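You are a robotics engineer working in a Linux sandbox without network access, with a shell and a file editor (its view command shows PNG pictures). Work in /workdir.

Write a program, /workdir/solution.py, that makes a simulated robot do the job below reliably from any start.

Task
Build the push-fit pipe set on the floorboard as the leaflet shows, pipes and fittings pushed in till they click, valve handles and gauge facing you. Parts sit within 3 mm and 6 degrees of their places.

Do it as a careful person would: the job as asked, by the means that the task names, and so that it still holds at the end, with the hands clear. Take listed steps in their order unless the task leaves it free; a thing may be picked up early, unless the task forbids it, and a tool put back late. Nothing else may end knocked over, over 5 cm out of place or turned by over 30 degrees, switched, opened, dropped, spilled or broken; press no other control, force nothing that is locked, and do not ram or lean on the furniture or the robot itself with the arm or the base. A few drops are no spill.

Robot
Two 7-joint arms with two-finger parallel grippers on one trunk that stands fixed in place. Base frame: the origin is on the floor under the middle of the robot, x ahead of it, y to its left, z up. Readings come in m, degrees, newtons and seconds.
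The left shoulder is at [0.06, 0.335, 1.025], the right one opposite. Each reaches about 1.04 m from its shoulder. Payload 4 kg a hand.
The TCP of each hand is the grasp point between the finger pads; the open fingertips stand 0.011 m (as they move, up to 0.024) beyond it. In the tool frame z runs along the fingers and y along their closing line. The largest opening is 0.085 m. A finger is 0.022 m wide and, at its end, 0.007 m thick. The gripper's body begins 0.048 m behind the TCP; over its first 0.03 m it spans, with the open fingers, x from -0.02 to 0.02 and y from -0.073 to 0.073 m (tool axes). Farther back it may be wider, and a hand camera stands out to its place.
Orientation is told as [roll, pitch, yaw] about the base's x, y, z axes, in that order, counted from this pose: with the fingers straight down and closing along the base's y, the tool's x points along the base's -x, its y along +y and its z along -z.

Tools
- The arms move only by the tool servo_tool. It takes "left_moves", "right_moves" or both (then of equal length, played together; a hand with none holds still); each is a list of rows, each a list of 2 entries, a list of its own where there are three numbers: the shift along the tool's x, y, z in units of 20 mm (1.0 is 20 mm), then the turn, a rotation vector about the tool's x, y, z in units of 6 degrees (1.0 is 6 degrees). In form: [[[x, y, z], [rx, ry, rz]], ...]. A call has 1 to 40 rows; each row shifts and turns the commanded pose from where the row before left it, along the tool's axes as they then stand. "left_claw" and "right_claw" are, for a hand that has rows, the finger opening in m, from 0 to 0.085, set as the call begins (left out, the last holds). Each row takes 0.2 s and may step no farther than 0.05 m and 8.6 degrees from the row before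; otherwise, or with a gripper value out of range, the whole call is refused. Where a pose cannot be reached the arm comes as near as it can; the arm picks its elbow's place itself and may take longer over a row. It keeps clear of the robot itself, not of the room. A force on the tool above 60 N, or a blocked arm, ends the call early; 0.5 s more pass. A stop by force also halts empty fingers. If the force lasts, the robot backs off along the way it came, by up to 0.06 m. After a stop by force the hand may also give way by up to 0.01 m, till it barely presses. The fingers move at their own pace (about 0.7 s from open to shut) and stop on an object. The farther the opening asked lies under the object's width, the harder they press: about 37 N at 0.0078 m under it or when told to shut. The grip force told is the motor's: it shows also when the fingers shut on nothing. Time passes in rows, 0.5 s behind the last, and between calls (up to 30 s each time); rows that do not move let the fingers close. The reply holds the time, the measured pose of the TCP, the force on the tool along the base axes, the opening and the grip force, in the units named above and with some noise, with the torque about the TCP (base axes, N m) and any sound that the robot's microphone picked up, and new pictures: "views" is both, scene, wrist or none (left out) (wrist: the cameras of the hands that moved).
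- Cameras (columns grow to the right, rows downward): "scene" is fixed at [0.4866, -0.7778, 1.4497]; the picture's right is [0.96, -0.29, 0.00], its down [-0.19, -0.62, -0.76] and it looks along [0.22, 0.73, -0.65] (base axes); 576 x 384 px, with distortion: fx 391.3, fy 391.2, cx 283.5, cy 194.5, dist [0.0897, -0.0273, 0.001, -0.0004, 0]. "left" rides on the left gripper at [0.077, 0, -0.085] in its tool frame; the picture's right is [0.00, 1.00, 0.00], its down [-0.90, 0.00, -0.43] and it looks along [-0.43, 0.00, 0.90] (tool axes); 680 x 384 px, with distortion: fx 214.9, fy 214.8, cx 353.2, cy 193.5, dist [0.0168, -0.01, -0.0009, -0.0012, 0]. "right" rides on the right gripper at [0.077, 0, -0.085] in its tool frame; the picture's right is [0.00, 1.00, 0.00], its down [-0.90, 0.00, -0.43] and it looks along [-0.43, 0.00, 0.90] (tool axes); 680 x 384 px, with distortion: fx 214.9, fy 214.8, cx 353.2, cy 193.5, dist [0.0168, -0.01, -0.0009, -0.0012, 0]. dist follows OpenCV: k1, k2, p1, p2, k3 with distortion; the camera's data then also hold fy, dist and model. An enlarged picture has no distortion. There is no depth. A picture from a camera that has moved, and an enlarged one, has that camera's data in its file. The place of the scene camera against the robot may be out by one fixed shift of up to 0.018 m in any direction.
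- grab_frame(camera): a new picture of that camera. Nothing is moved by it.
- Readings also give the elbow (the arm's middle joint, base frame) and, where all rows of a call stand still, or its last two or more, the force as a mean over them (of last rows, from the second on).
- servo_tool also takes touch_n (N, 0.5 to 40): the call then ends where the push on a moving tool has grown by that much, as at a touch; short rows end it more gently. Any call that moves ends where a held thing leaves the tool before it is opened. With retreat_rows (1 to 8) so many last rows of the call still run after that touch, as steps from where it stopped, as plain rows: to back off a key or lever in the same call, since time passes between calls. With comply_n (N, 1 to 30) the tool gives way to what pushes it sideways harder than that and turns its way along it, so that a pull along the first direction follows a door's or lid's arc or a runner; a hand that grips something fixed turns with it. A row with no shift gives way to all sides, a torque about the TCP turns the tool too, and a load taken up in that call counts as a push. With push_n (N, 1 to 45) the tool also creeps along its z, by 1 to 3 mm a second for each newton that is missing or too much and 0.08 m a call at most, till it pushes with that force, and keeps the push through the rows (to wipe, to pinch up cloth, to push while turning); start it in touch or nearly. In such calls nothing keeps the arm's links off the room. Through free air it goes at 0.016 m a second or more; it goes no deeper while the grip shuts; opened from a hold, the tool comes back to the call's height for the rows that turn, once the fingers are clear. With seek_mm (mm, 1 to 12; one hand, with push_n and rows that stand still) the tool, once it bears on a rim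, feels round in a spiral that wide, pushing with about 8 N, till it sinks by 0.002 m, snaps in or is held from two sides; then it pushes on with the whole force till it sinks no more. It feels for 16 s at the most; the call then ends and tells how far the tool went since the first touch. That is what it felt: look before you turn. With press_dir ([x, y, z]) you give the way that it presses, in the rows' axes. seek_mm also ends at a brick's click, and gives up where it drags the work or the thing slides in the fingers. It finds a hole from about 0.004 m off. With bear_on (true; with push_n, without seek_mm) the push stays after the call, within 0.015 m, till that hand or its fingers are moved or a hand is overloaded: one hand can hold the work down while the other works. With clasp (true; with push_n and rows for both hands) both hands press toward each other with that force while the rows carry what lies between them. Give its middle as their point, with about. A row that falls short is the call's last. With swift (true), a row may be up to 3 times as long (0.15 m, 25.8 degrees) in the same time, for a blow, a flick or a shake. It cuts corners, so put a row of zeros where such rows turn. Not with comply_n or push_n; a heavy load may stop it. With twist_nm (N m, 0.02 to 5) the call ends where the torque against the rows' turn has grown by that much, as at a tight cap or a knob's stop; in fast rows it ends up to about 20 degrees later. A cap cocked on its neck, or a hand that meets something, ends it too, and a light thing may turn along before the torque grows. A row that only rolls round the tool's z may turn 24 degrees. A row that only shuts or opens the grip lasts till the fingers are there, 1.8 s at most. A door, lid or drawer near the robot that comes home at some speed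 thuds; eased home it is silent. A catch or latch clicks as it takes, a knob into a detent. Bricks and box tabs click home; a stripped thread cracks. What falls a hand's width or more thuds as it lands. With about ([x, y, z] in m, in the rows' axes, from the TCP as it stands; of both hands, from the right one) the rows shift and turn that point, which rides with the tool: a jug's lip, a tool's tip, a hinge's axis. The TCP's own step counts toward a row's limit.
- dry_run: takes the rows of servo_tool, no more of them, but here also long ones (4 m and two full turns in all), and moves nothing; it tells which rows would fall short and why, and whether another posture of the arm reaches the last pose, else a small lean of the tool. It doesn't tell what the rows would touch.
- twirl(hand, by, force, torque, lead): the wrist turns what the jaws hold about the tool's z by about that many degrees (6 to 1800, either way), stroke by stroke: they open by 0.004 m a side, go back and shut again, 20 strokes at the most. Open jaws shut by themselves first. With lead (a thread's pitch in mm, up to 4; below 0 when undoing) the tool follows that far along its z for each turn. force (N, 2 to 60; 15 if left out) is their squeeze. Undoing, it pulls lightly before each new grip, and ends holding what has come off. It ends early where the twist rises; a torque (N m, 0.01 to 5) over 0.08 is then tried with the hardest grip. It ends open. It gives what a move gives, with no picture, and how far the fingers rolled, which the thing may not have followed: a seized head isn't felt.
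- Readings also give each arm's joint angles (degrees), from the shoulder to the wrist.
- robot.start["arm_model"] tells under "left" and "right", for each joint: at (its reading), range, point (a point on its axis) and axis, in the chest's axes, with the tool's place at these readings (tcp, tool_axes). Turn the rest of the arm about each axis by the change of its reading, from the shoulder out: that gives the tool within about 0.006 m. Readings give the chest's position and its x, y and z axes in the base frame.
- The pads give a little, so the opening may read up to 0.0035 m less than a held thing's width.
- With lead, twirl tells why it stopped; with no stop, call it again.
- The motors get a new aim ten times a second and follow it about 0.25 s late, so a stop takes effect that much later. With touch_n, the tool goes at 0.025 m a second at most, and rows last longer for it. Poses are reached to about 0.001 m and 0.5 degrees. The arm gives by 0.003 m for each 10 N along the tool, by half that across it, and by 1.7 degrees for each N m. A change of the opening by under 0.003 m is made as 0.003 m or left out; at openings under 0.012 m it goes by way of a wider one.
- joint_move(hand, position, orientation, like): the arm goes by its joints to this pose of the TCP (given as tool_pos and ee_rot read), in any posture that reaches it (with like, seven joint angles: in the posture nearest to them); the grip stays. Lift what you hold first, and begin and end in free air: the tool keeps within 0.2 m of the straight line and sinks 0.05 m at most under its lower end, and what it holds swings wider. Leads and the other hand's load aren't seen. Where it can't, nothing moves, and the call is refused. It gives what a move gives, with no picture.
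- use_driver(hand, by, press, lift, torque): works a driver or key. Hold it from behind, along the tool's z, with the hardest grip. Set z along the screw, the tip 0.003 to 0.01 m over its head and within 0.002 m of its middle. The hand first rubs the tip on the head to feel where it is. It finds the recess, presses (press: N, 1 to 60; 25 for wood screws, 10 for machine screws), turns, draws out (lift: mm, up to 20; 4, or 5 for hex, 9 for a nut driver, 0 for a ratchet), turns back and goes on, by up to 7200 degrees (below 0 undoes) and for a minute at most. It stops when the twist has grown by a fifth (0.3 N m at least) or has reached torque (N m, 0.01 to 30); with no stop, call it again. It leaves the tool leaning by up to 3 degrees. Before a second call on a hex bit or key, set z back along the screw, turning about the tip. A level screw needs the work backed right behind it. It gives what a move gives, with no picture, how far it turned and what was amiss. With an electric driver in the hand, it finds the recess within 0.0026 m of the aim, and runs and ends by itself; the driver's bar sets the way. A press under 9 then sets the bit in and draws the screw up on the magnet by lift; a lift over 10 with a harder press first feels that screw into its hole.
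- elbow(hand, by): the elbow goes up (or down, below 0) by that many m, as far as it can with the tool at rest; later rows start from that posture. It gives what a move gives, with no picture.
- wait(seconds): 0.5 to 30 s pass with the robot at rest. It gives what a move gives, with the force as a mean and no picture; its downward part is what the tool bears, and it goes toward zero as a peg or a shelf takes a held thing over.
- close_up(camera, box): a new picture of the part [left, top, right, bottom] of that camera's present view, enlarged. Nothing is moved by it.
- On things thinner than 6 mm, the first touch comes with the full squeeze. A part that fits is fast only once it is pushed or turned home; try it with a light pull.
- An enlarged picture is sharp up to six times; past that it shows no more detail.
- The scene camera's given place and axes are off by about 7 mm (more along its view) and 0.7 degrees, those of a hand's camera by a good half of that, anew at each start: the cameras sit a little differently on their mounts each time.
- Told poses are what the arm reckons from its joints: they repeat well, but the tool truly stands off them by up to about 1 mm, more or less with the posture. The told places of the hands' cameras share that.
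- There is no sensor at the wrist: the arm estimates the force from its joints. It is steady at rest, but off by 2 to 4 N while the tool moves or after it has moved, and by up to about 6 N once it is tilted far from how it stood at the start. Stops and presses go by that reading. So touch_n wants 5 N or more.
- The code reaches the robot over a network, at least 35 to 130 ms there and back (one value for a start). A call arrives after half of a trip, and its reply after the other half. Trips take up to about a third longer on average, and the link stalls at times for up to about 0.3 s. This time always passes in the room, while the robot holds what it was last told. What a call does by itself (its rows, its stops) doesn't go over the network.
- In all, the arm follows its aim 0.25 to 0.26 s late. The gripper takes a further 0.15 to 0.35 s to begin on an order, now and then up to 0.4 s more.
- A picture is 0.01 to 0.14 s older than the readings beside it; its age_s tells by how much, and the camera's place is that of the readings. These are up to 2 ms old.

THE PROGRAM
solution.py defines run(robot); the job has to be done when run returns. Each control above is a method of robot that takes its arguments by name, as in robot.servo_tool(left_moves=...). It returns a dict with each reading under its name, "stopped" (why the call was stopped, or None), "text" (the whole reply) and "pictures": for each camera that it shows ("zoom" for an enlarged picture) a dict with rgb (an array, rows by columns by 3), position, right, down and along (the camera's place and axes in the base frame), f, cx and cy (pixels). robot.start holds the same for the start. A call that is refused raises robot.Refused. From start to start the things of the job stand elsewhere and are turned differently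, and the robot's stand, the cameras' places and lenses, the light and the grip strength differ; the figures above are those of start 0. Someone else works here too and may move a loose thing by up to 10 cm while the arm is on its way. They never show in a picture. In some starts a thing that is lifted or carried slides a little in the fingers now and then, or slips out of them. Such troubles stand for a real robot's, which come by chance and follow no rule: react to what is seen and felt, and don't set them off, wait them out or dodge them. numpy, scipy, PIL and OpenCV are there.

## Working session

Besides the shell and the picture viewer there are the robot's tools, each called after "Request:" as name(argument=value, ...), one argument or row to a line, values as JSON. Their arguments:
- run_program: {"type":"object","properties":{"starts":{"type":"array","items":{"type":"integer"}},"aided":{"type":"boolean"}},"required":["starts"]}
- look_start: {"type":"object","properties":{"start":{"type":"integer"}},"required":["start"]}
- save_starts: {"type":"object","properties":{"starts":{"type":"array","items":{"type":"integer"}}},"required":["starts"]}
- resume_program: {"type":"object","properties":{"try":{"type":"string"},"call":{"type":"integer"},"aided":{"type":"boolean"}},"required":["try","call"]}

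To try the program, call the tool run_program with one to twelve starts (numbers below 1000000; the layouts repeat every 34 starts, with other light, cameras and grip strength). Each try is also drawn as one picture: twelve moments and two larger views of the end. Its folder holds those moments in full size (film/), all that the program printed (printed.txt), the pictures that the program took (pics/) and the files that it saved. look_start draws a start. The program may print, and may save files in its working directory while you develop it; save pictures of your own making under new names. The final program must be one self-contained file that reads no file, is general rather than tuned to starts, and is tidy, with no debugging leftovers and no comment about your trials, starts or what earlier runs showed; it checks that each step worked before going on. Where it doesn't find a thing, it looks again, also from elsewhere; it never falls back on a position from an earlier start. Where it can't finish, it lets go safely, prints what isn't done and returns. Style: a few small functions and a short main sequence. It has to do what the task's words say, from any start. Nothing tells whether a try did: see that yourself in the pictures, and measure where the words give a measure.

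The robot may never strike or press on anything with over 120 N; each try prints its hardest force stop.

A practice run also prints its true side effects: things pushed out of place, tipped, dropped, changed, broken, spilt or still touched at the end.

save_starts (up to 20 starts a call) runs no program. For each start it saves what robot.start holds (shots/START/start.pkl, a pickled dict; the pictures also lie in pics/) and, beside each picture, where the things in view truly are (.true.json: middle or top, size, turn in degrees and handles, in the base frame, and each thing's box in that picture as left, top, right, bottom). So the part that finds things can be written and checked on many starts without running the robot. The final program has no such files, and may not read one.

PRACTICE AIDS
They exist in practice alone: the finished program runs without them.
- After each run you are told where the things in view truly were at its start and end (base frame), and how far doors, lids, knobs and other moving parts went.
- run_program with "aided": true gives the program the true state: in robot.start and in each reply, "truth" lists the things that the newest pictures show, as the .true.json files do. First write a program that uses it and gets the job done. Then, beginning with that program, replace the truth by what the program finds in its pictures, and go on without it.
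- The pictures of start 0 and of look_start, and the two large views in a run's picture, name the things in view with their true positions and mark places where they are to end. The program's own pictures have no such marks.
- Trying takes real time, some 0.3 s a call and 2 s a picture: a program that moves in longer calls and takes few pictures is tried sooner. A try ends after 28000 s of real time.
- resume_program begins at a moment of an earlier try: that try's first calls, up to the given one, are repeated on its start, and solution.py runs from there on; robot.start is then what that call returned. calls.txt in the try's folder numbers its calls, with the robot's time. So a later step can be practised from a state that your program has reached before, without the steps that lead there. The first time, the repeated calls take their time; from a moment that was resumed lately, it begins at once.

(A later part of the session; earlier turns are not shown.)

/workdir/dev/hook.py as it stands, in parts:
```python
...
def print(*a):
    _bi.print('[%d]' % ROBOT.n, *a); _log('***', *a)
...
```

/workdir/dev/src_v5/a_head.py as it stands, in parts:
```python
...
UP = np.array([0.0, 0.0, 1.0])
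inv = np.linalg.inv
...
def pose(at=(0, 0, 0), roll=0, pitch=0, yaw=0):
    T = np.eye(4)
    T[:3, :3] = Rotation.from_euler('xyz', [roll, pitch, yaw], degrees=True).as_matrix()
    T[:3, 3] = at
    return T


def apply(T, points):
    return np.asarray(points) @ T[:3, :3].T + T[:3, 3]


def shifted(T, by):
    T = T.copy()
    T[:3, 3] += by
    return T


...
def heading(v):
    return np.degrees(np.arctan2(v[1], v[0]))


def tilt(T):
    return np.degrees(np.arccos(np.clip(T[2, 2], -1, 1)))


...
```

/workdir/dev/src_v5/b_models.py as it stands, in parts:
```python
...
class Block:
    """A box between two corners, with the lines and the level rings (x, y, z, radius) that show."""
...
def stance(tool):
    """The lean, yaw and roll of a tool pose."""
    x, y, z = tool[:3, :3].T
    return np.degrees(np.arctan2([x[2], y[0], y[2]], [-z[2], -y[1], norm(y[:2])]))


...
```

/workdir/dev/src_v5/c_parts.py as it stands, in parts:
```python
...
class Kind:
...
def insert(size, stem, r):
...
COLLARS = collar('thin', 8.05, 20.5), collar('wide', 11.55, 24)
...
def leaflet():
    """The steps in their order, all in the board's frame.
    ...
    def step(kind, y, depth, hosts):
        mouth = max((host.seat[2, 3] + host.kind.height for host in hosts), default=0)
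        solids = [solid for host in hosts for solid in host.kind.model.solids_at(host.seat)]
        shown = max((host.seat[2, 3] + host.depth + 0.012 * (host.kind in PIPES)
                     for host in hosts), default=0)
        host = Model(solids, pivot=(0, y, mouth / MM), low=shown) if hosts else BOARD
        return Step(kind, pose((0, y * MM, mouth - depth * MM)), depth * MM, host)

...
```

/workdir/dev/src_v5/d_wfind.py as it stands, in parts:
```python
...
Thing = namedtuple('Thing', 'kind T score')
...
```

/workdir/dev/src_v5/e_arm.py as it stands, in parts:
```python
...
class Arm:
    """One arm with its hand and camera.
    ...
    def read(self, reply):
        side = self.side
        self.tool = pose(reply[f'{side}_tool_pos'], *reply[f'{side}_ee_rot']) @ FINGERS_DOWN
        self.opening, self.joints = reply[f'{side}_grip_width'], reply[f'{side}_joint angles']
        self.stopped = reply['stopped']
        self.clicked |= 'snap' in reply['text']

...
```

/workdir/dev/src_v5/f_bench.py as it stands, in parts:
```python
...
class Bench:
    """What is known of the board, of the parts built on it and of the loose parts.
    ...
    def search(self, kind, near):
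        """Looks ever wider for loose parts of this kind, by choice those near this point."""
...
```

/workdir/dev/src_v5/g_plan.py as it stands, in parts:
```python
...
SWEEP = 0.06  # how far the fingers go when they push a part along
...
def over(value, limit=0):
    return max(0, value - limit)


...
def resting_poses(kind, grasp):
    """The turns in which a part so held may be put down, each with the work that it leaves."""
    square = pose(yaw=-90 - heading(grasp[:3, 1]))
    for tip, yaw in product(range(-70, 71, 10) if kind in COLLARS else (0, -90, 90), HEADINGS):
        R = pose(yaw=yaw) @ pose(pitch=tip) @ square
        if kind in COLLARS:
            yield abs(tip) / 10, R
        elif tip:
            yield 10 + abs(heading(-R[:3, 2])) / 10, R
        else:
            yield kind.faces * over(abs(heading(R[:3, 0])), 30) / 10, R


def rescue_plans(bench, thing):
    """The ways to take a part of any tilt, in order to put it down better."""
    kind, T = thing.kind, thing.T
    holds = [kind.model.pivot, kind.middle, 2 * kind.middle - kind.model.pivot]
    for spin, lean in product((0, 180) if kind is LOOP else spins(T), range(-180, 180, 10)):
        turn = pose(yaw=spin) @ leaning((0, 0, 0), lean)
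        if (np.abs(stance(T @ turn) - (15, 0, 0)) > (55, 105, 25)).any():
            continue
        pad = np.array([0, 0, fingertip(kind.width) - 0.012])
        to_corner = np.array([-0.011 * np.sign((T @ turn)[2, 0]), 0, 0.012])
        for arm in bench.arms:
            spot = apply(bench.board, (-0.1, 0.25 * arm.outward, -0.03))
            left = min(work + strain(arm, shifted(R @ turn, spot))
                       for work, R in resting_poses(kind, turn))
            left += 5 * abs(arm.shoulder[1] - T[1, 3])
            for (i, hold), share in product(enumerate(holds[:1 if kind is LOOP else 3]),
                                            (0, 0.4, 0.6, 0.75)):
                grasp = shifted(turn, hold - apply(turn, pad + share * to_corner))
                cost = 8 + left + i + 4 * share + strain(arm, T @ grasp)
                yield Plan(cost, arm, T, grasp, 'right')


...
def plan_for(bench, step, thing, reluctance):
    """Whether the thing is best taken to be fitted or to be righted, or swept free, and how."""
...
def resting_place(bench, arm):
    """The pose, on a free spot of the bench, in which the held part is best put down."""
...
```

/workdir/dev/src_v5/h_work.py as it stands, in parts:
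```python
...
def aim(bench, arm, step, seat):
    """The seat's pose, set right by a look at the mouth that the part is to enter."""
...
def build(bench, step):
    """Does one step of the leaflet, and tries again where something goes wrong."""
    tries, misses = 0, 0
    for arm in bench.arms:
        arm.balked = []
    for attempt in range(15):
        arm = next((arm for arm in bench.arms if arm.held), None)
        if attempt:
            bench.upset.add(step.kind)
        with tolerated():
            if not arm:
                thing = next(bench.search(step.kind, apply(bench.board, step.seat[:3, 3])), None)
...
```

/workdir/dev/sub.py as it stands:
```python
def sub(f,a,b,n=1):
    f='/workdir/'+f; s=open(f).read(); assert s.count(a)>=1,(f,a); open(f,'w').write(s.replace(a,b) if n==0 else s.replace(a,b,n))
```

View /workdir/runs/037_start116/film.png

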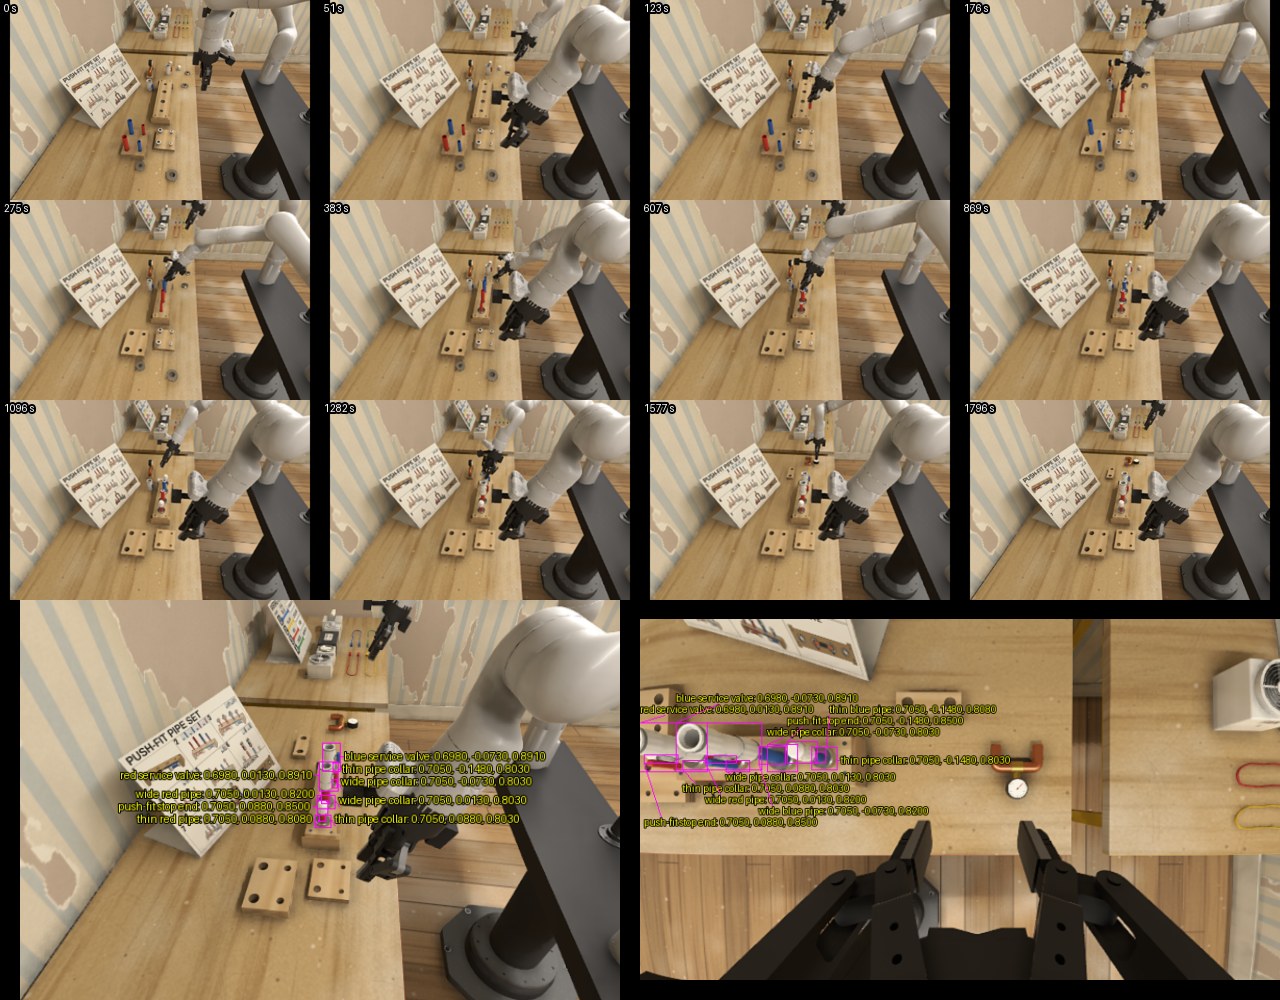

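View /workdir/runs/037_start119/film.png

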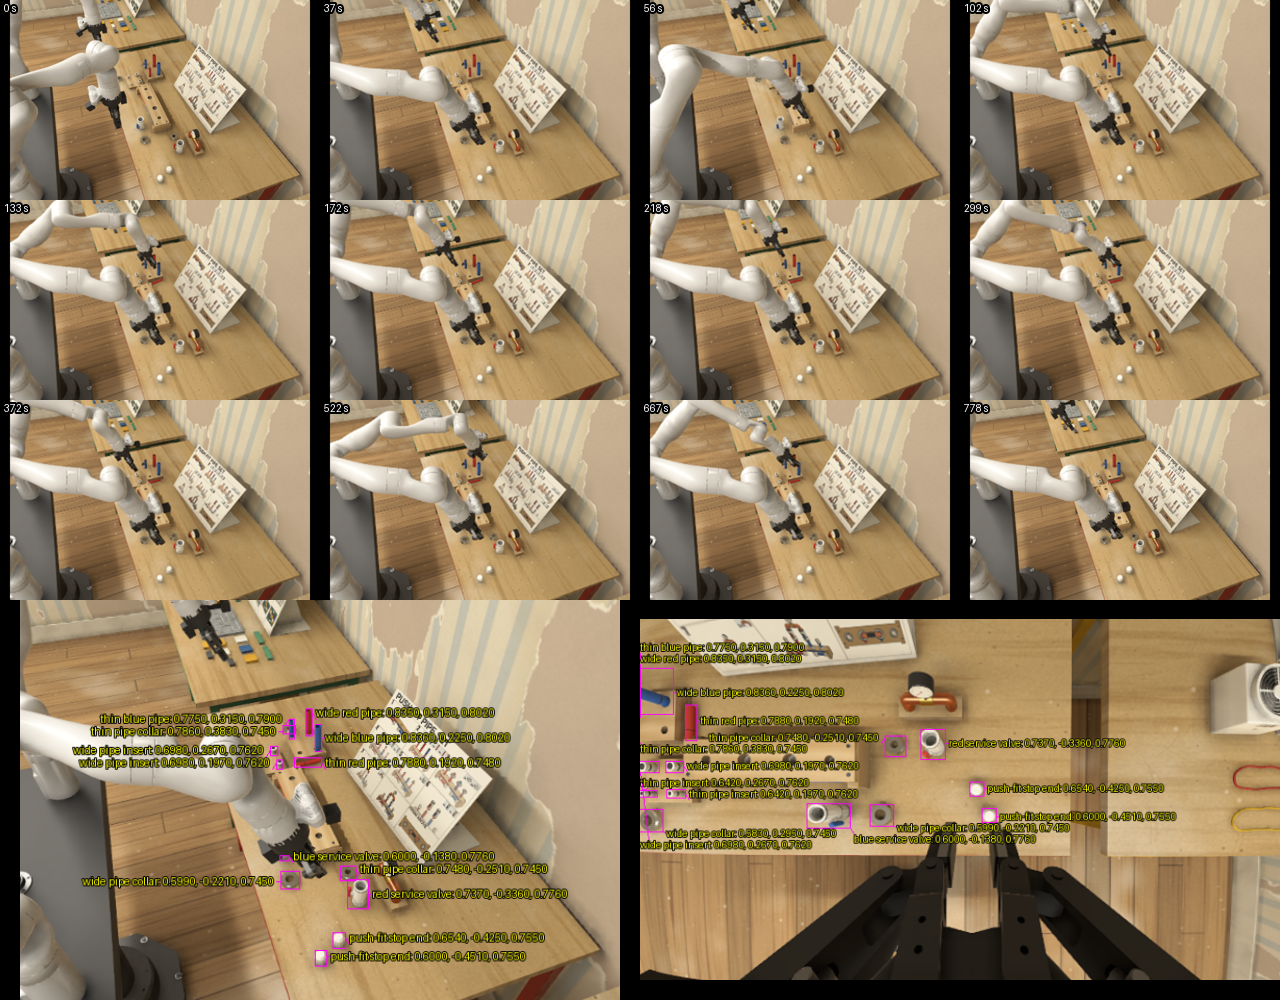

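```bash
cd /workdir && python - <<'EOF'
import glob,re,collections
tot=collections.Counter(); bad=collections.Counter()
for d in sorted(glob.glob('runs/0[23]*_start*')):
    n=int(d[5:8])
    if n<24: continue
    try: L=open(d+'/log.txt').read().splitlines()
    except: continue
    last={}
    for i,l in enumerate(L):
        m=re.search(r'\*\*\* (forced drop of the (.*)|the (.*) slipped out)',l)
        if m:
            k=m.group(2) or m.group(3); g=k.split()[-1]; tot[g,'real' if m.group(3) else 'forced']+=1; last[k]=(i,'real' if m.group(3) else 'forced')
        m=re.search(r'the (.*) could not be fitted',l)
        if m:
            k=m.group(1); j,how=last.get(k,(None,'none')); bad[k.split()[-1],how]+=1
            pl=[x for x in L[j or 0:i] if re.search(r'RESCUE|SWEEP',x)] if j else []
            print(d[5:],k,how,len(pl),pl[-1][5:100] if pl else 'never found')
print(sorted(tot.items())); print(sorted(bad.items()))
EOF
```

```text
024_start35 red valve forced 2 red valve at [ 638. -408.  776.] score 0.68 tilt 0: right RESCUE cost 14.8 l20 y55 r0
024_start37 wide insert forced 15 wide insert at [778. 187. 750.] score 0.77 tilt 84: left RESCUE cost 81.1 l46 y5 r15 (6s)
024_start40 wide insert none 0 never found
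028_start42 wide insert forced 0 never found
028_start47 red valve forced 14 red valve at [ 856. -219.  756.] score 0.80 tilt 90: right RESCUE cost 80.2 l-10 y-103 r-16 (10
030_start52 red valve forced 14 red valve at [ 882. -278.  758.] score 0.80 tilt 90: right RESCUE cost 115.1 l20 y-50 r-14 (24s
030_start53 wide insert real 0 never found
031_start68 thin blue pipe real 0 never found
031_start73 red valve real 0 never found
031_start75 blue valve real 0 never found
033_start81 wide collar none 0 never found
033_start82 wide collar none 0 never found
035_start102 blue valve forced 0 never found
035_start103 wide blue pipe forced 11 wide blue pipe at [763.  -7. 752.] score 0.85 tilt 89: right RESCUE cost 81.8 l-19 y-101 r0 (75
035_start105 gauge loop real 1 gauge loop at [ 716. -329.  754.] score 0.70 tilt 92: right RESCUE cost 16.4 l62 y1 r1
035_start84 thin blue pipe forced 0 never found
035_start85 thin red pipe forced 13 thin red pipe at [735. 179. 747.] score 0.89 tilt 89: left RESCUE cost 54.3 l19 y-101 r-0 (20s)
035_start86 wide red pipe forced 0 never found
035_start87 thin insert forced 1 wide insert at [646. 205. 765.] score 0.66 tilt 81: left RESCUE cost 16.4 l-11 y70 r-0
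035_start87 red valve forced 0 never found
037_start116 gauge loop real 9 gauge loop at [ 685. -510.  754.] score 0.73 tilt 91: right RESCUE cost 21.7 l1 y-0 r0
037_start119 thin red pipe forced 14 thin red pipe at [787. 192. 747.] score 0.75 tilt 90: right RESCUE cost 77.4 l50 y-0 r0 (26s)
[(('collar', 'forced'), 42), (('collar', 'real'), 5), (('end', 'forced'), 31), (('end', 'real'), 2), (('insert', 'forced'), 48), (('insert', 'real'), 4), (('loop', 'forced'), 12), (('loop', 'real'), 6), (('pipe', 'forced'), 42), (('pipe', 'real'), 7), (('valve', 'forced'), 32), (('valve', 'real'), 4)]
[(('collar', 'none'), 2), (('insert', 'forced'), 3), (('insert', 'none'), 1), (('insert', 'real'), 1), (('loop', 'real'), 2), (('pipe', 'forced'), 5), (('pipe', 'real'), 1), (('valve', 'forced'), 5), (('valve', 'real'), 2)]
```

```bash
cd /workdir && cat dev/lib.py | head -40; cat > dev/t27.py <<'EOF'
# offline: does the regrasp sequence converge?  usage: t27.py group [part nparts]
import sys, glob, time
exec(''.join(open(f).read() for f in sorted(glob.glob('/workdir/src/*.py'))))
np.set_printoptions(precision=3, suppress=True, linewidth=170)
def world(nbuilt):
    arms = []
    for side, o in (('left', 1), ('right', -1)):
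        a = Arm.__new__(Arm); a.side, a.outward, a.shoulder, a.balked, a.held = side, o, np.array([0.06, 0.335 * o, 1.025]), [], None
        arms.append(a)
    b = Bench.__new__(Bench); b.arms, b.steps, b.board = arms, leaflet(), pose((0.705, -0.03, 0.798))
    b.built = [Thing(s.kind, b.board @ s.seat, 1) for s in b.steps[:nbuilt]]; b.loose = []; b.upset = set()
    b.racks = [Block((756, 206, 740), (854, 334, 768)), Block((623, 178, 740), (717, 286, 756)), Block((800, -400, 740), (837, -277, 760))]
    return b
def ground(kind, R, xy):
    T = shifted(R, np.r_[xy, 0] - apply(R, kind.middle) * (1, 1, 0))
    return shifted(T, UP * (0.74 - apply(T, kind.model.skin)[:, 2].min()))
def sim(i, R, xy, verbose=False):
    b = world(i); step = b.steps[i]; kind = step.kind; T = ground(kind, R, xy); out = []
    for n in range(7):
        thing = Thing(kind, T, 0.8); b.loose = [thing]
        plan = plan_for(b, step, thing, 25)
        out.append('%s%.0f[%s l%.0f y%.0f]' % (plan.aim[0], plan.cost, plan.arm.side[0], *stance(plan.T @ plan.grasp)[:2]))
        if plan.aim == 'fit': return n, out
        if plan.aim == 'sweep':
            T = shifted(T, 0.048 * plan.T[:3, 0]); continue
        arm = plan.arm; arm.tool = plan.T @ plan.grasp; arm.held = Thing(kind, inv(plan.grasp), 1); b.loose = []
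        T = resting_place(b, arm); arm.held = None
        out.append('->(%.0f %.0f t%.0f)' % (*(apply(T, kind.middle)[:2] * 1000), tilt(T)))
        if kind in COLLARS:
            T = ground(kind, pose(roll=180 * (T[2, 2] < 0)), T[:2, 3])
        else:
            T = ground(kind, shifted(T, -T[:3, 3]), apply(T, kind.middle)[:2])
    return 99, out
G = sys.argv[1]
spots = {'loop': [(0.62, -0.3), (0.72, -0.48), (0.6, 0.05)], 'valve': [(0.62, -0.3), (0.75, -0.45), (0.8, -0.2)], 'pipe': [(0.58, 0.05), (0.65, 0.42), (0.82, 0.08)],
         'insert': [(0.58, 0.1), (0.7, 0.4)], 'end': [(0.62, -0.3), (0.76, -0.46)], 'collar': [(0.6, -0.3), (0.76, 0.42)]}[G]
idx = {'loop': 16, 'valve': 14, 'pipe': 1, 'insert': 9, 'end': 12, 'collar': 5}[G]
Rs = []
if G == 'loop': Rs = [('p%d y%d' % (p, y), pose(pitch=p, yaw=y)) for p in (90, -90) for y in range(0, 360, 45)] + [('up y%d' % y, pose(yaw=y)) for y in (90, 180, 270)]
elif G == 'valve': Rs = [('s%d y%d' % (s, y), pose(pitch=90, yaw=y) @ pose(yaw=s)) for s in (0, 110, -110) for y in range(0, 360, 60)] + [('up y%d' % y, pose(yaw=y)) for y in (90, 180, 270)] + [('inv y%d' % y, pose(pitch=180, yaw=y)) for y in (0, 90, 180)]
elif G == 'collar': Rs = [('inv', pose(pitch=180))] + [('y%d' % y, pose(pitch=90, yaw=y)) for y in range(0, 360, 90)]
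else: Rs = [('y%d' % y, pose(pitch=90, yaw=y)) for y in range(0, 360, 45)] + [('inv', pose(pitch=180))]
for k, (name, R) in enumerate(Rs):
    for xy in ([spots[k % len(spots)]] if len(sys.argv) < 3 else spots):
        t0 = time.time(); n, out = sim(idx, R, np.array(xy))
        print('%-10s %s n=%d %s (%.0fs)' % (name, xy, n, ' '.join(out), time.time() - t0), flush=True)
EOF
export OMP_NUM_THREADS=1 OPENBLAS_NUM_THREADS=1; (timeout 560 python dev/t27.py loop > /tmp/loop0.txt 2>&1 &); timeout 560 python dev/t27.py valve > /tmp/valve0.txt 2>&1; cut -c1-230 /tmp/loop0.txt /tmp/valve0.txt
```

```text
import glob,pickle,sys,time,json
for f in sorted(glob.glob(__import__('os').environ.get('SRC','/workdir/src')+'/*.py')): exec(compile(open(f).read(),f,'exec'))
np.set_printoptions(precision=3,suppress=True,linewidth=170)
def ld(f): return pickle.load(open(f,'rb'))
def TT(p,R): T=np.eye(4); T[:3,:3]=R; T[:3,3]=p; return T
def draw(pic,view,model,T,col=(0,255,0),im=None):
    im=pic['rgb'][:384,:680,::-1].copy() if im is None else im
    px,n=view.trace(view.outline(model,T),T)
    for u in px: cv2.circle(im,tuple(np.round(u*8).astype(int)),8,col,-1,cv2.LINE_AA,3)
    return im
def sheet(ims,n,out='/workdir/pics/m.png',scale=1):
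    H=max(i.shape[0] for i in ims);W=max(i.shape[1] for i in ims)
    ims=[np.pad(i,((0,H-i.shape[0]),(0,W-i.shape[1]),(0,0))) for i in ims]
    while len(ims)%n: ims.append(np.zeros_like(ims[0]))
    m=np.vstack([np.hstack(ims[i:i+n]) for i in range(0,len(ims),n)])
    cv2.imwrite(out,cv2.resize(m,None,fx=scale,fy=scale,interpolation=cv2.INTER_AREA) if scale!=1 else m)
def label(im,t): cv2.putText(im,t,(3,14),0,0.5,(0,0,0),3); cv2.putText(im,t,(3,14),0,0.5,(0,255,255),1); return im
def show(T): return 'at %s rpy %s'%(np.round(T[:3,3]*1000,2),np.round(Rotation.from_matrix(T[:3,:3]).as_euler('xyz',degrees=True),2))
def records(d):
    out=[]
    with open(f'/workdir/runs/{d}/rec.pk','rb') as f:
        while True:
            try: out.append(pickle.load(f))
            except (EOFError,pickle.UnpicklingError): return out
def decoded(r):
    r=dict(r); r['pictures']={c:{**p,'rgb':cv2.imdecode(p['rgb'],1)} for c,p in r['pictures'].items()}; return r
def tru(r,name):
    return [(t['centre'],t['yaw'],t.get('tilt'),t['foot_top_z']) for t in (r.get('truth') or []) if name in t['name']]
p90 y0     (0.62, -0.3) n=1 r20[r l-20 y-0] ->(685 -330 t0) f0[r l35 y0] (0s)
p90 y45    (0.72, -0.48) n=2 s28[r l15 y-0] r26[r l-20 y45] ->(685 -510 t0) f1[r l35 y0] (1s)
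p90 y90    (0.6, 0.05) n=1 r26[l l-20 y90] ->(685 450 t0) f1[l l35 y0] (1s)
p90 y135   (0.62, -0.3) n=99 r22[r l0 y-45] ->(685 -330 t90) r21[r l0 y-0] ->(685 -330 t90) r21[r l0 y-0] ->(685 -330 t90) r21[r l0 y-0] ->(685 -330 t90) r21[r l0 y-0] ->(685 -330 t90) r21[r l0 y-0] ->(685 -330 t90) r21[r l0 y-0] 
p90 y180   (0.72, -0.48) n=99 r21[r l0 y-0] ->(685 -450 t90) r21[r l0 y-0] ->(685 -450 t90) r21[r l0 y-0] ->(685 -450 t90) r21[r l0 y-0] ->(685 -450 t90) r21[r l0 y-0] ->(685 -450 t90) r21[r l0 y-0] ->(685 -450 t90) r21[r l0 y-0] 
p90 y225   (0.6, 0.05) n=99 r23[l l0 y45] ->(685 450 t90) r21[l l0 y-0] ->(685 450 t90) r21[l l0 y-0] ->(685 450 t90) r21[l l0 y-0] ->(685 450 t90) r21[l l0 y-0] ->(685 450 t90) r21[l l0 y-0] ->(685 450 t90) r21[l l0 y-0] ->(685 4
p90 y270   (0.62, -0.3) n=1 r17[r l-20 y-90] ->(685 -330 t0) f0[r l35 y0] (0s)
p90 y315   (0.72, -0.48) n=3 s28[r l15 y-0] s27[r l0 y-0] r24[r l-20 y-45] ->(685 -450 t0) f1[r l35 y0] (1s)
p-90 y0    (0.6, 0.05) n=1 r15[l l70 y-0] ->(595 450 t0) f1[l l35 y-15] (0s)
p-90 y45   (0.62, -0.3) n=1 r15[r l70 y45] ->(595 -330 t0) f0[r l35 y0] (0s)
p-90 y90   (0.72, -0.48) n=2 r27[r l0 y90] ->(685 -450 t90) r14[r l70 y0] ->(595 -390 t0) f1[r l35 y0] (1s)
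p-90 y135  (0.6, 0.05) n=99 s34[l l15 y15] s33[l l15 y-0] s34[l l15 y15] s33[l l15 y-0] s34[l l15 y15] s33[l l15 y-0] s34[l l15 y15] (16s)
p-90 y180  (0.62, -0.3) n=99 s27[r l0 y-0] s27[r l0 y-0] s27[r l0 y-0] s27[r l0 y-0] s27[r l0 y-0] s27[r l0 y-0] s27[r l0 y-0] (4s)
p-90 y225  (0.72, -0.48) n=3 s28[r l15 y-0] s27[r l15 y-0] r25[r l-20 y45] ->(685 -510 t0) f13[r l25 y90] (1s)
p-90 y270  (0.6, 0.05) n=2 r28[l l0 y-90] ->(685 450 t90) r14[l l70 y0] ->(595 450 t0) f1[l l35 y-15] (1s)
p-90 y315  (0.62, -0.3) n=1 r15[r l70 y-45] ->(595 -330 t0) f0[r l35 y0] (0s)
up y90     (0.72, -0.48) n=1 r17[r l-20 y90] ->(595 -450 t0) f1[r l35 y0] (0s)
up y180    (0.6, 0.05) n=1 r21[l l40 y-0] ->(685 450 t0) f9[l l35 y-90] (0s)
up y270    (0.62, -0.3) n=0 f4[r l35 y-90] (0s)
s0 y0      (0.62, -0.3) n=1 r13[r l-20 y-0] ->(685 -330 t0) f0[r l25 y0] (0s)
s0 y60     (0.75, -0.45) n=1 r20[r l-20 y60] ->(685 -510 t0) f1[r l25 y15] (0s)
s0 y120    (0.8, -0.2) n=2 r29[r l10 y-60] ->(685 -330 t90) r20[r l70 y-0] ->(685 -330 t0) f3[r l25 y-75] (5s)
s0 y180    (0.62, -0.3) n=99 r21[r l0 y-0] ->(685 -330 t90) r21[r l0 y-0] ->(685 -330 t90) r21[r l0 y-0] ->(685 -330 t90) r21[r l0 y-0] ->(685 -330 t90) r21[r l0 y-0] ->(685 -330 t90) r21[r l0 y-0] ->(685 -330 t90) r21[r l0 y-0] -
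s0 y240    (0.75, -0.45) n=99 r23[r l20 y60] ->(685 -390 t90) r21[r l0 y-0] ->(685 -390 t90) r21[r l0 y-0] ->(685 -390 t90) r21[r l0 y-0] ->(685 -390 t90) r21[r l0 y-0] ->(685 -390 t90) r21[r l0 y-0] ->(685 -390 t90) r21[r l0 y-0]
s0 y300    (0.8, -0.2) n=2 r41[r l10 y-60] ->(685 -330 t90) r16[r l-20 y-90] ->(685 -330 t0) f1[r l25 y-15] (4s)
s110 y0    (0.62, -0.3) n=1 r20[r l-20 y-0] ->(685 -510 t0) f2[r l25 y21] (1s)
s110 y60   (0.75, -0.45) n=1 r24[r l-20 y60] ->(685 -510 t0) f2[r l25 y36] (0s)
s110 y120  (0.8, -0.2) n=2 r30[r l10 y-60] ->(685 -330 t90) r15[r l70 y-0] ->(685 -330 t0) f1[r l25 y21] (5s)
s110 y180  (0.62, -0.3) n=1 r19[r l50 y-0] ->(685 -390 t0) f1[r l25 y21] (1s)
s110 y240  (0.75, -0.45) n=1 r19[r l70 y60] ->(685 -390 t0) f0[r l25 y6] (0s)
s110 y300  (0.8, -0.2) n=2 r41[r l10 y-60] ->(685 -330 t90) r24[r l50 y90] ->(685 -390 t0) f0[r l25 y6] (4s)
s-110 y0   (0.62, -0.3) n=1 r20[r l-20 y0] ->(685 -330 t0) f1[r l25 y-6] (0s)
s-110 y60  (0.75, -0.45) n=1 r26[r l-20 y60] ->(685 -510 t0) f2[r l25 y-6] (1s)
s-110 y120 (0.8, -0.2) n=2 r31[r l10 y-60] ->(685 -330 t90) r17[r l70 y0] ->(685 -330 t0) f0[r l25 y9] (5s)
s-110 y180 (0.62, -0.3) n=1 r19[r l50 y-0] ->(685 -330 t0) f1[r l25 y-21] (1s)
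s-110 y240 (0.75, -0.45) n=1 r19[r l70 y60] ->(685 -330 t0) f0[r l25 y-6] (0s)
s-110 y300 (0.8, -0.2) n=1 r40[r l-20 y-60] ->(685 -330 t0) f2[r l25 y-21] (3s)
up y90     (0.62, -0.3) n=0 f3[r l25 y90] (0s)
up y180    (0.75, -0.45) n=1 r18[r l50 y45] ->(685 -450 t0) f2[r l25 y45] (2s)
up y270    (0.8, -0.2) n=1 r14[r l30 y-45] ->(685 -330 t0) f1[r l25 y-0] (3s)
inv y0     (0.62, -0.3) n=3 s28[r l15 y-0] r28[r l60 y0] ->(595 -330 t90) r13[r l70 y-30] ->(595 -330 t0) f0[r l25 y0] (3s)
inv y90    (0.75, -0.45) n=99 s30[r l15 y-60] s30[r l30 y15] s30[r l15 y-45] s30[r l45 y15] s30[r l15 y-45] s30[r l45 y15] s30[r l15 y-45] (16s)
inv y180   (0.8, -0.2) n=2 r32[r l60 y30] ->(595 -330 t90) r20[r l70 y-45] ->(685 -330 t0) f2[r l25 y-30] (4s)
```

```bash
cd /workdir && python - <<'EOF'
import sys; sys.path.insert(0,'dev')
from sub import sub
sub('src/g_plan.py', """            yield 10 + abs(heading(-R[:3, 2])) / 10, R
""", """            yield 10 + abs(heading(-R[:3, 2])) / 10 + 9 * kind.faces * over(0, R[2, 0]), R
""")
sub('dev/t27.py', "    for n in range(7):", "    misses = 0\n    for n in range(7):")
sub('dev/t27.py', "plan_for(b, step, thing, 25)", "plan_for(b, step, thing, 25 - 10 * misses)")
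sub('dev/t27.py', "T = shifted(T, 0.048 * plan.T[:3, 0]); continue", "misses = min(misses, 1) - 1; T = shifted(T, 0.048 * plan.T[:3, 0]); continue\n        misses = 0")
EOF
export OMP_NUM_THREADS=1 OPENBLAS_NUM_THREADS=1; (timeout 570 python dev/t27.py loop all > /tmp/loop0.txt 2>&1 &); timeout 570 python dev/t27.py valve all > /tmp/valve0.txt 2>&1; for f in /tmp/loop0.txt /tmp/valve0.txt; do grep -o 'n=[0-9]*' $f | sort | uniq -c | tr '\n' ' '; echo; grep -E 'n=([3-9])' $f | cut -c1-250; done
```

```text
      4 n=0      34 n=1      10 n=2       3 n=3       3 n=4       3 n=5 
p90 y0     (0.72, -0.48) n=4 s29[r l15 y-0] s37[r l15 y-0] r42[r l0 y-0] ->(685 -450 t90) r17[r l-20 y-90] ->(685 -390 t0) f1[r l35 y0] (2s)
p90 y0     (0.6, 0.05) n=3 s39[l l30 y-0] r45[l l30 y-0] ->(685 450 t90) r17[l l-20 y-90] ->(685 450 t0) f1[l l35 y0] (4s)
p90 y45    (0.6, 0.05) n=5 s33[l l15 y-0] s44[l l30 y-0] s54[l l30 y-0] r58[r l60 y45] ->(685 -330 t90) r20[r l-20 y90] ->(685 -390 t0) f1[r l35 y0] (9s)
p90 y315   (0.72, -0.48) n=3 s28[r l15 y-0] s37[r l0 y-0] r24[r l-20 y-45] ->(685 -450 t0) f1[r l35 y0] (1s)
p90 y315   (0.6, 0.05) n=5 s34[l l15 y15] s43[l l15 y-0] s54[l l15 y15] r46[l l30 y-45] ->(685 450 t90) r17[l l-20 y-90] ->(685 450 t0) f1[l l35 y0] (8s)
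p-90 y135  (0.72, -0.48) n=4 s28[r l15 y-0] r35[r l-0 y-45] ->(685 -450 t90) r24[r l0 y90] ->(685 -390 t90) r14[r l70 y0] ->(595 -390 t0) f1[r l35 y0] (1s)
p-90 y135  (0.6, 0.05) n=3 s34[l l15 y15] r37[l l30 y-45] ->(685 450 t90) r19[l l60 y90] ->(595 450 t0) f2[l l35 y-45] (4s)
p-90 y180  (0.72, -0.48) n=4 s29[r l15 y-0] r35[r l10 y-0] ->(685 -510 t90) r24[r l0 y90] ->(685 -450 t90) r14[r l70 y0] ->(595 -390 t0) f1[r l35 y0] (2s)
p-90 y225  (0.6, 0.05) n=5 s33[l l15 y-0] s44[l l30 y-0] r50[r l60 y45] ->(685 -330 t90) r24[r l0 y-90] ->(685 -390 t90) r14[r l70 y0] ->(595 -390 t0) f1[r l35 y0] (6s)
      5 n=0      42 n=1      17 n=2       8 n=3 
s0 y0      (0.75, -0.45) n=3 s31[r l15 y-0] s37[r l15 y-0] r29[r l-20 y-0] ->(685 -510 t0) f1[r l25 y15] (2s)
s110 y0    (0.75, -0.45) n=3 s32[r l15 y-0] r36[r l30 y-0] ->(685 -510 t90) r25[r l-20 y-90] ->(685 -510 t0) f2[r l25 y21] (3s)
s-110 y0   (0.75, -0.45) n=3 s32[r l15 y-0] r36[r l30 y0] ->(685 -510 t90) r24[r l-20 y-90] ->(685 -390 t0) f1[r l25 y-6] (3s)
inv y0     (0.62, -0.3) n=3 s28[r l15 y-0] r28[r l60 y0] ->(595 -330 t90) r13[r l70 y-30] ->(595 -330 t0) f0[r l25 y0] (3s)
inv y90    (0.62, -0.3) n=3 s28[r l15 y-0] r30[r l60 y60] ->(595 -330 t90) r13[r l70 y-30] ->(595 -330 t0) f1[r l25 y-30] (3s)
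inv y90    (0.75, -0.45) n=3 s30[r l15 y-60] r31[r l60 y60] ->(595 -450 t90) r14[r l70 y30] ->(595 -450 t0) f2[r l25 y-30] (3s)
inv y180   (0.62, -0.3) n=3 s28[r l15 y-0] r34[r l60 y90] ->(595 -390 t90) r20[r l70 y45] ->(685 -390 t0) f1[r l25 y-14] (4s)
inv y180   (0.75, -0.45) n=3 s31[r l30 y-45] r35[r l60 y-90] ->(595 -510 t90) r21[r l70 y45] ->(685 -330 t0) f1[r l25 y14] (4s)
```

```bash
cd /workdir && export OMP_NUM_THREADS=1 OPENBLAS_NUM_THREADS=1; ( (timeout 570 python dev/t27.py pipe all > /tmp/pipe0.txt 2>&1) &  (timeout 200 python dev/t27.py insert all > /tmp/insert0.txt 2>&1; timeout 200 python dev/t27.py end all > /tmp/end0.txt 2>&1; timeout 150 python dev/t27.py collar all > /tmp/collar0.txt 2>&1) ; wait); for f in /tmp/{pipe,insert,end,collar}0.txt; do echo $f; grep -o 'n=[0-9]*' $f | sort | uniq -c | tr '\n' ' '; echo; grep -E 'n=([3-9])' $f | cut -c1-250; done; cut -c1-200 /tmp/pipe0.txt
```

```text
/tmp/pipe0.txt
     19 n=1       8 n=2 
/tmp/insert0.txt
     14 n=1       4 n=2 
/tmp/end0.txt
     13 n=1       3 n=2       2 n=3 
y0         (0.76, -0.46) n=3 s31[r l15 y15] r34[r l0 y-0] ->(685 -450 t90) r17[r l-20 y-90] ->(685 -450 t0) f1[r l35 y0] (2s)
inv        (0.62, -0.3) n=3 s27[r l0 y-0] r30[r l60 y-30] ->(595 -270 t90) r15[r l70 y-30] ->(595 -270 t0) f1[r l35 y0] (3s)
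/tmp/collar0.txt
      8 n=1       2 n=6 
inv        (0.6, -0.3) n=6 s27[r l0 y-0] s37[r l0 y-0] s47[r l0 y-0] s57[r l0 y-0] s67[r l0 y-0] r73[r l-30 y60] ->(685 -390 t70) f1[r l45 y-0] (21s)
inv        (0.76, 0.42) n=6 s29[l l15 y-0] s38[l l15 y-0] s47[l l0 y-0] s57[l l0 y-0] s67[l l0 y-0] r73[l l-30 y-45] ->(685 450 t70) f1[l l45 y-0] (20s)
y0         (0.58, 0.05) n=1 r17[l l-20 y-0] ->(685 450 t0) f1[l l25 y0] (0s)
y0         (0.65, 0.42) n=1 r16[l l-20 y-0] ->(685 450 t0) f1[l l25 y0] (0s)
y0         (0.82, 0.08) n=2 r37[l l30 y-0] ->(685 450 t90) r17[l l-20 y90] ->(685 450 t0) f1[l l25 y0] (3s)
y45        (0.58, 0.05) n=1 r19[l l-20 y45] ->(685 450 t0) f1[l l25 y0] (1s)
y45        (0.65, 0.42) n=1 r18[l l-20 y45] ->(685 450 t0) f1[l l25 y0] (0s)
y45        (0.82, 0.08) n=2 r42[r l50 y45] ->(685 -330 t90) r17[r l-20 y-90] ->(685 -330 t0) f0[r l25 y-0] (3s)
y90        (0.58, 0.05) n=1 r19[l l-20 y90] ->(685 450 t0) f1[l l25 y0] (1s)
y90        (0.65, 0.42) n=1 r17[l l-20 y90] ->(685 450 t0) f1[l l25 y0] (1s)
y90        (0.82, 0.08) n=1 r29[l l50 y-90] ->(685 450 t0) f1[l l25 y0] (1s)
y135       (0.58, 0.05) n=1 r17[l l70 y-45] ->(595 450 t0) f1[l l25 y0] (0s)
y135       (0.65, 0.42) n=1 r16[l l70 y-45] ->(685 450 t0) f1[l l25 y0] (0s)
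y135       (0.82, 0.08) n=1 r26[l l50 y-45] ->(685 450 t0) f1[l l25 y-0] (2s)
y180       (0.58, 0.05) n=1 r15[l l70 y-0] ->(595 450 t0) f1[l l25 y0] (0s)
y180       (0.65, 0.42) n=1 r14[l l70 y-0] ->(685 450 t0) f1[l l25 y0] (0s)
y180       (0.82, 0.08) n=2 r25[l l30 y-0] ->(685 450 t90) r15[l l70 y-0] ->(685 450 t0) f1[l l25 y0] (3s)
y225       (0.58, 0.05) n=1 r17[l l70 y45] ->(595 450 t0) f1[l l25 y0] (0s)
y225       (0.65, 0.42) n=1 r16[l l70 y45] ->(685 450 t0) f1[l l25 y0] (0s)
y225       (0.82, 0.08) n=1 r27[r l50 y45] ->(685 -330 t0) f0[r l25 y0] (3s)
y270       (0.58, 0.05) n=1 r18[l l-20 y-90] ->(685 450 t0) f1[l l25 y0] (1s)
y270       (0.65, 0.42) n=1 r18[l l-20 y-90] ->(685 450 t0) f1[l l25 y0] (1s)
y270       (0.82, 0.08) n=2 r48[l l50 y-90] ->(685 450 t90) r17[l l-20 y90] ->(685 450 t0) f1[l l25 y-0] (3s)
y315       (0.58, 0.05) n=1 r19[l l-20 y-45] ->(685 450 t0) f1[l l25 y0] (1s)
y315       (0.65, 0.42) n=1 r17[l l-20 y-45] ->(685 450 t0) f1[l l25 y0] (0s)
y315       (0.82, 0.08) n=2 r37[l l40 y-45] ->(685 450 t90) r17[l l-20 y90] ->(685 450 t0) f1[l l25 y0] (2s)
inv        (0.58, 0.05) n=2 r28[l l60 y0] ->(595 450 t90) r19[l l50 y-0] ->(685 450 t0) f1[l l25 y0] (2s)
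inv        (0.65, 0.42) n=2 r27[l l60 y0] ->(595 450 t90) r19[l l50 y-0] ->(685 450 t0) f1[l l25 y0] (2s)
inv        (0.82, 0.08) n=2 r31[l l60 y30] ->(595 450 t90) r16[l l70 y-45] ->(595 450 t0) f1[l l25 y-0] (3s)
```

```bash
cd /workdir && grep -hE "collar at .* tilt (1[0-9][0-9]|[3-9][0-9]):" runs/0[23]*/log.txt | cut -c1-120 | head -30; grep -lE "collar at .* tilt 1[0-9][0-9]:" runs/0[23]*/log.txt; cat /tmp/collar0.txt | cut -c1-160
```

```text
 227 thin collar at [ 638. -242.  746.] score 0.76 tilt 177: right RESCUE cost 24.6 l-39 y-96 r-3 (8s)
 237 thin collar at [ 638. -242.  746.] score 0.83 tilt 180: right RESCUE cost 28.0 l70 y-24 r0 (12s)
 205 wide collar at [655. 390. 745.] score 0.86 tilt 180: left RESCUE cost 29.5 l70 y38 r0 (7s)
 171 thin collar at [559. 205. 745.] score 0.82 tilt 180: left RESCUE cost 23.9 l70 y19 r-0 (6s)
 333 wide collar at [579. 233. 746.] score 0.67 tilt 175: left RESCUE cost 24.9 l-37 y48 r4 (7s)
 343 wide collar at [578. 233. 746.] score 0.76 tilt 179: left RESCUE cost 24.0 l70 y9 r-0 (8s)
 272 thin collar at [586. 242. 745.] score 0.84 tilt 180: left RESCUE cost 27.3 l-40 y37 r0 (5s)
runs/024_start37/log.txt
runs/024_start38/log.txt
runs/028_start42/log.txt
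runs/028_start45/log.txt
runs/035_start105/log.txt
inv        (0.6, -0.3) n=6 s27[r l0 y-0] s37[r l0 y-0] s47[r l0 y-0] s57[r l0 y-0] s67[r l0 y-0] r73[r l-30 y60] ->(685 -390 t70) f1[r l45 y-0] (21s)
inv        (0.76, 0.42) n=6 s29[l l15 y-0] s38[l l15 y-0] s47[l l0 y-0] s57[l l0 y-0] s67[l l0 y-0] r73[l l-30 y-45] ->(685 450 t70) f1[l l45 y-0] (20s)
y0         (0.6, -0.3) n=1 r12[r l-20 y-0] ->(685 -330 t30) f1[r l45 y-0] (1s)
y0         (0.76, 0.42) n=1 r14[l l10 y-0] ->(685 390 t30) f1[l l45 y-0] (1s)
y90        (0.6, -0.3) n=1 r15[r l-20 y90] ->(685 -330 t30) f1[r l45 y-0] (2s)
y90        (0.76, 0.42) n=1 r22[l l-20 y90] ->(685 390 t30) f1[l l45 y-0] (2s)
y180       (0.6, -0.3) n=1 r14[r l50 y-0] ->(685 -330 t40) f1[r l45 y-0] (1s)
y180       (0.76, 0.42) n=1 r13[l l70 y-0] ->(685 390 t20) f1[l l45 y-0] (1s)
y270       (0.6, -0.3) n=1 r15[r l70 y90] ->(685 -330 t20) f1[r l45 y-0] (2s)
y270       (0.76, 0.42) n=1 r22[l l-20 y-90] ->(685 450 t30) f1[l l45 y-0] (2s)
```

```bash
cd /workdir && python - <<'EOF'
import sys; sys.path.insert(0,'dev')
from sub import sub
sub('src/g_plan.py', "> (55, 105, 25))", "> (55.4, 105, 25))")
EOF
export OMP_NUM_THREADS=1 OPENBLAS_NUM_THREADS=1; timeout 300 python dev/t27.py collar all | head -3 | cut -c1-200
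```

```text
inv        (0.6, -0.3) n=1 r26[r l-40 y-60] ->(685 -330 t70) f1[r l45 y-0] (4s)
inv        (0.76, 0.42) n=1 r26[l l70 y0] ->(685 450 t70) f1[l l45 y-0] (4s)
y0         (0.6, -0.3) n=1 r12[r l-20 y-0] ->(685 -330 t30) f1[r l45 y-0] (1s)Traceback (most recent call last):
  File "/workdir/dev/t27.py", line 48, in <module>
    print('%-10s %s n=%d %s (%.0fs)' % (name, xy, n, ' '.join(out), time.time() - t0), flush=True)
    ~~~~~^^^^^^^^^^^^^^^^^^^^^^^^^^^^^^^^^^^^^^^^^^^^^^^^^^^^^^^^^^^^^^^^^^^^^^^^^^^^^^^^^^^^^^^^^
BrokenPipeError: [Errno 32] Broken pipe
Exception ignored on flushing sys.stdout:
BrokenPipeError: [Errno 32] Broken pipe
```

```bash
cd /workdir && cat dev/resume.py; ls runs | tr '\n' ' ' | sed 's/.*024_start40//'; echo; for d in 035_start85 035_start103 030_start52 028_start47 024_start37 035_start102 035_start104 035_start86; do echo == $d; grep -E "RESCUE|SWEEP|\*\*\*" runs/$d/log.txt | awk -v d=$d '{print}' | cut -c1-115 | grep -E -A3 "cost (4[2-9]|[5-9][0-9]|1[0-9][0-9])\." | head -8; done
```

```text
# resume: the first BUILT steps are taken as done, and steps up to LAST are built
def _run(robot):
    robot.start['pictures'] = {s: robot.grab_frame(camera=s)['pictures'][s] for s in ('left', 'right')}
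    arms, steps = [Arm(robot, side) for side in ('left', 'right')], leaflet()
    for arm in arms:
        arm.rise(max(0.002, 1.02 - arm.tool[2, 3]))
    for arm in arms:
        arm.wake()
    tour = Bench.tour
    def first(s, offset):
        s.built = [Thing(st.kind, s.board @ st.seat, 1) for st in steps[:BUILT]]
        Bench.tour = tour
        return tour(s, offset)
    Bench.tour = first
    bench = Bench(arms, steps)
    bench.racks = [Block(*b) for b in (((624,179,740),(716,286,756)),((757,207,740),(853,334,768)),((806,-392,740),(843,-268,760)))]
    for arm in arms:
        arm.screens = [(bench.board, BOARD.solids[1].core)] + [(np.eye(4), rack.core) for rack in bench.racks]
    if 'PARTED' in globals(): arms[0].parted = np.array(PARTED)
    bench.upset.add(steps[BUILT].kind)
    for step in steps[BUILT:LAST + 1]:
        build(bench, step)
    withdraw(bench)
 025_start37 026_start37 027_start34 028_start42 028_start43 028_start44 028_start45 028_start46 028_start47 029_start37 030_start48 030_start49 030_start50 030_start51 030_start52 030_start53 031_start68 031_start69 031_start70 031_start71 031_start72 031_start73 031_start74 031_start75 031_start76 031_start77 032_start68 032_start71 032_start77 032_start79 032_start80 033_start81 033_start82 034_start81 034_start82 034_start83 035_start102 035_start103 035_start104 035_start105 035_start84 035_start85 035_start86 035_start87 036_start106 036_start107 036_start108 036_start109 036_start110 036_start111 036_start112 036_start113 036_start114 036_start115 037_start116 037_start117 037_start118 037_start119 037_start120 037_start121 
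== 035_start85
  52 thin red pipe at [735. 220. 747.] score 0.85 tilt 90: left SWEEP 90 cost 49.8 l15 y-90 r0 (12s)
  66 thin red pipe at [728. 261. 747.] score 0.77 tilt 90: left RESCUE cost 51.7 l-20 y84 r-0 (7s)
  71 *** the left hand met something on its way to the thin red pipe
  82 thin red pipe at [728. 261. 747.] score 0.77 tilt 90: left RESCUE cost 54.6 l-0 y-96 r0 (19s)
  87 *** the left hand met something on its way to the thin red pipe
  98 thin red pipe at [728. 261. 748.] score 0.80 tilt 90: left RESCUE cost 49.9 l-0 y-96 r-15 (26s)
 103 *** the left hand met something on its way to the thin red pipe
 114 thin red pipe at [728. 261. 747.] score 0.76 tilt 91: left SWEEP -75 cost 43.0 l0 y30 r0 (32s)
== 035_start103
 172 wide blue pipe at [808.  -5. 750.] score 0.87 tilt 90: right SWEEP 120 cost 64.7 l30 y45 r0 (16s)
 188 wide blue pipe at [785.  31. 752.] score 0.87 tilt 89: right RESCUE cost 79.9 l-19 y-88 r-15 (42s)
 194 *** the right hand met something on its way to the wide blue pipe
 206 wide blue pipe at [785.  31. 751.] score 0.82 tilt 89: left SWEEP -105 cost 76.0 l15 y15 r0 (54s)
 221 wide blue pipe at [780. -11. 753.] score 0.83 tilt 89: right RESCUE cost 81.0 l-19 y-84 r-15 (54s)
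 226 *** the right hand met something on its way to the wide blue pipe
 239 wide blue pipe at [780. -11. 752.] score 0.81 tilt 89: right RESCUE cost 84.9 l9 y96 r15 (63s)
 244 *** the right hand met something on its way to the wide blue pipe
== 030_start52
 591 red valve at [ 881. -266.  758.] score 0.82 tilt 90: right RESCUE cost 77.0 l40 y-49 r-14
 597 *** the right hand met something on its way to the red valve
 609 red valve at [ 881. -266.  758.] score 0.81 tilt 90: right RESCUE cost 81.0 l40 y-49 r-14
 615 *** the right hand met something on its way to the red valve
 627 red valve at [ 881. -265.  758.] score 0.77 tilt 90: right RESCUE cost 85.1 l40 y-49 r-14 (5s)
 633 *** the right hand met something on its way to the red valve
 645 red valve at [ 881. -266.  759.] score 0.79 tilt 90: right RESCUE cost 88.7 l40 y-49 r-14 (10s)
 651 *** the right hand met something on its way to the red valve
== 028_start47
 781 red valve at [ 899. -259.  757.] score 0.73 tilt 90: right RESCUE cost 85.8 l50 y-0 r1 (5s)
 787 *** the right hand does not reach [ 0.85 -0.24  0.83]
 796 red valve at [ 871. -237.  757.] score 0.85 tilt 90: right RESCUE cost 62.1 l20 y43 r16
 811 red valve at [ 851. -228.  757.] score 0.79 tilt 90: right RESCUE cost 74.4 l20 y76 r15 (7s)
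 817 *** the right hand met something on its way to the red valve
 829 red valve at [ 851. -228.  757.] score 0.78 tilt 90: right RESCUE cost 79.1 l20 y76 r16 (9s)
 843 red valve at [ 849. -219.  757.] score 0.80 tilt 90: right RESCUE cost 76.3 l20 y76 r15 (8s)
 851 *** the right hand missed the red valve
== 024_start37
 350 wide insert at [778. 186. 750.] score 0.77 tilt 84: left RESCUE cost 65.0 l26 y8 r-15 (6s)
 355 *** the left hand met something on its way to the wide insert
 376 *** the left hand did not get the wide insert in
 397 wide insert at [778. 186. 749.] score 0.76 tilt 84: left RESCUE cost 63.9 l26 y8 r-15 (5s)
 402 *** the left hand met something on its way to the wide insert
 413 wide insert at [778. 187. 750.] score 0.77 tilt 84: left RESCUE cost 68.5 l16 y6 r0 (7s)
 418 *** the left hand met something on its way to the wide insert
 425 wide insert at [778. 187. 749.] score 0.73 tilt 85: left RESCUE cost 72.6 l25 y7 r-15 (6s)
== 035_start102
 572 thin insert at [ 662. -135.  745.] score 0.54 tilt 87: right RESCUE cost 68.2 l53 y-31 r-0 (71s)
 577 *** the right hand met something on its way to the thin insert
 588 thin insert at [ 662. -135.  745.] score 0.54 tilt 86: left RESCUE cost 70.0 l64 y-31 r0 (146s)
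 594 *** the left hand met something on its way to the thin insert
 606 thin insert at [ 662. -135.  746.] score 0.55 tilt 86: left SWEEP -135 cost 64.6 l45 y-0 r0 (125s)
 609 *** the left hand was stopped: stopped in row 5 (left hand): the force on the tool passed its limit at 60 N (t
 621 thin insert at [ 662. -135.  745.] score 0.54 tilt 87: right RESCUE cost 72.1 l63 y-31 r0 (80s)
 630 *** the right hand does not see the thin insert clearly in its fingers
== 035_start104
 108 wide blue pipe at [ 829. -135.  752.] score 0.90 tilt 89: right RESCUE cost 45.5 l31 y-2 r0 (3s)
 129 wide blue pipe at [ 684. -510.  752.] score 0.89 tilt 88: right RESCUE cost 19.4 l-18 y-91 r-0
 181 *** forced drop of the thin blue pipe
 189 thin blue pipe at [614. 129. 748.] score 0.89 tilt 90: left RESCUE cost 16.3 l70 y18 r-0
--
 553 red valve at [ 643. -115.  757.] score 0.77 tilt 90: left SWEEP -90 cost 47.6 l45 y-0 r0 (54s)
 569 red valve at [ 639. -141.  757.] score 0.79 tilt 91: right RESCUE cost 28.6 l61 y58 r16 (4s)
 578 *** the right hand does not see the red valve clearly in its fingers
== 035_start86
  51 thin red pipe at [720. 151. 747.] score 0.85 tilt 90: left SWEEP 180 cost 60.5 l30 y-45 r0 (34s)
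  65 thin red pipe at [661. 152. 748.] score 0.91 tilt 90: left RESCUE cost 17.1 l70 y5 r0
 115 *** forced drop of the wide red pipe
 244 *** FAILED the wide red pipe could not be fitted
```

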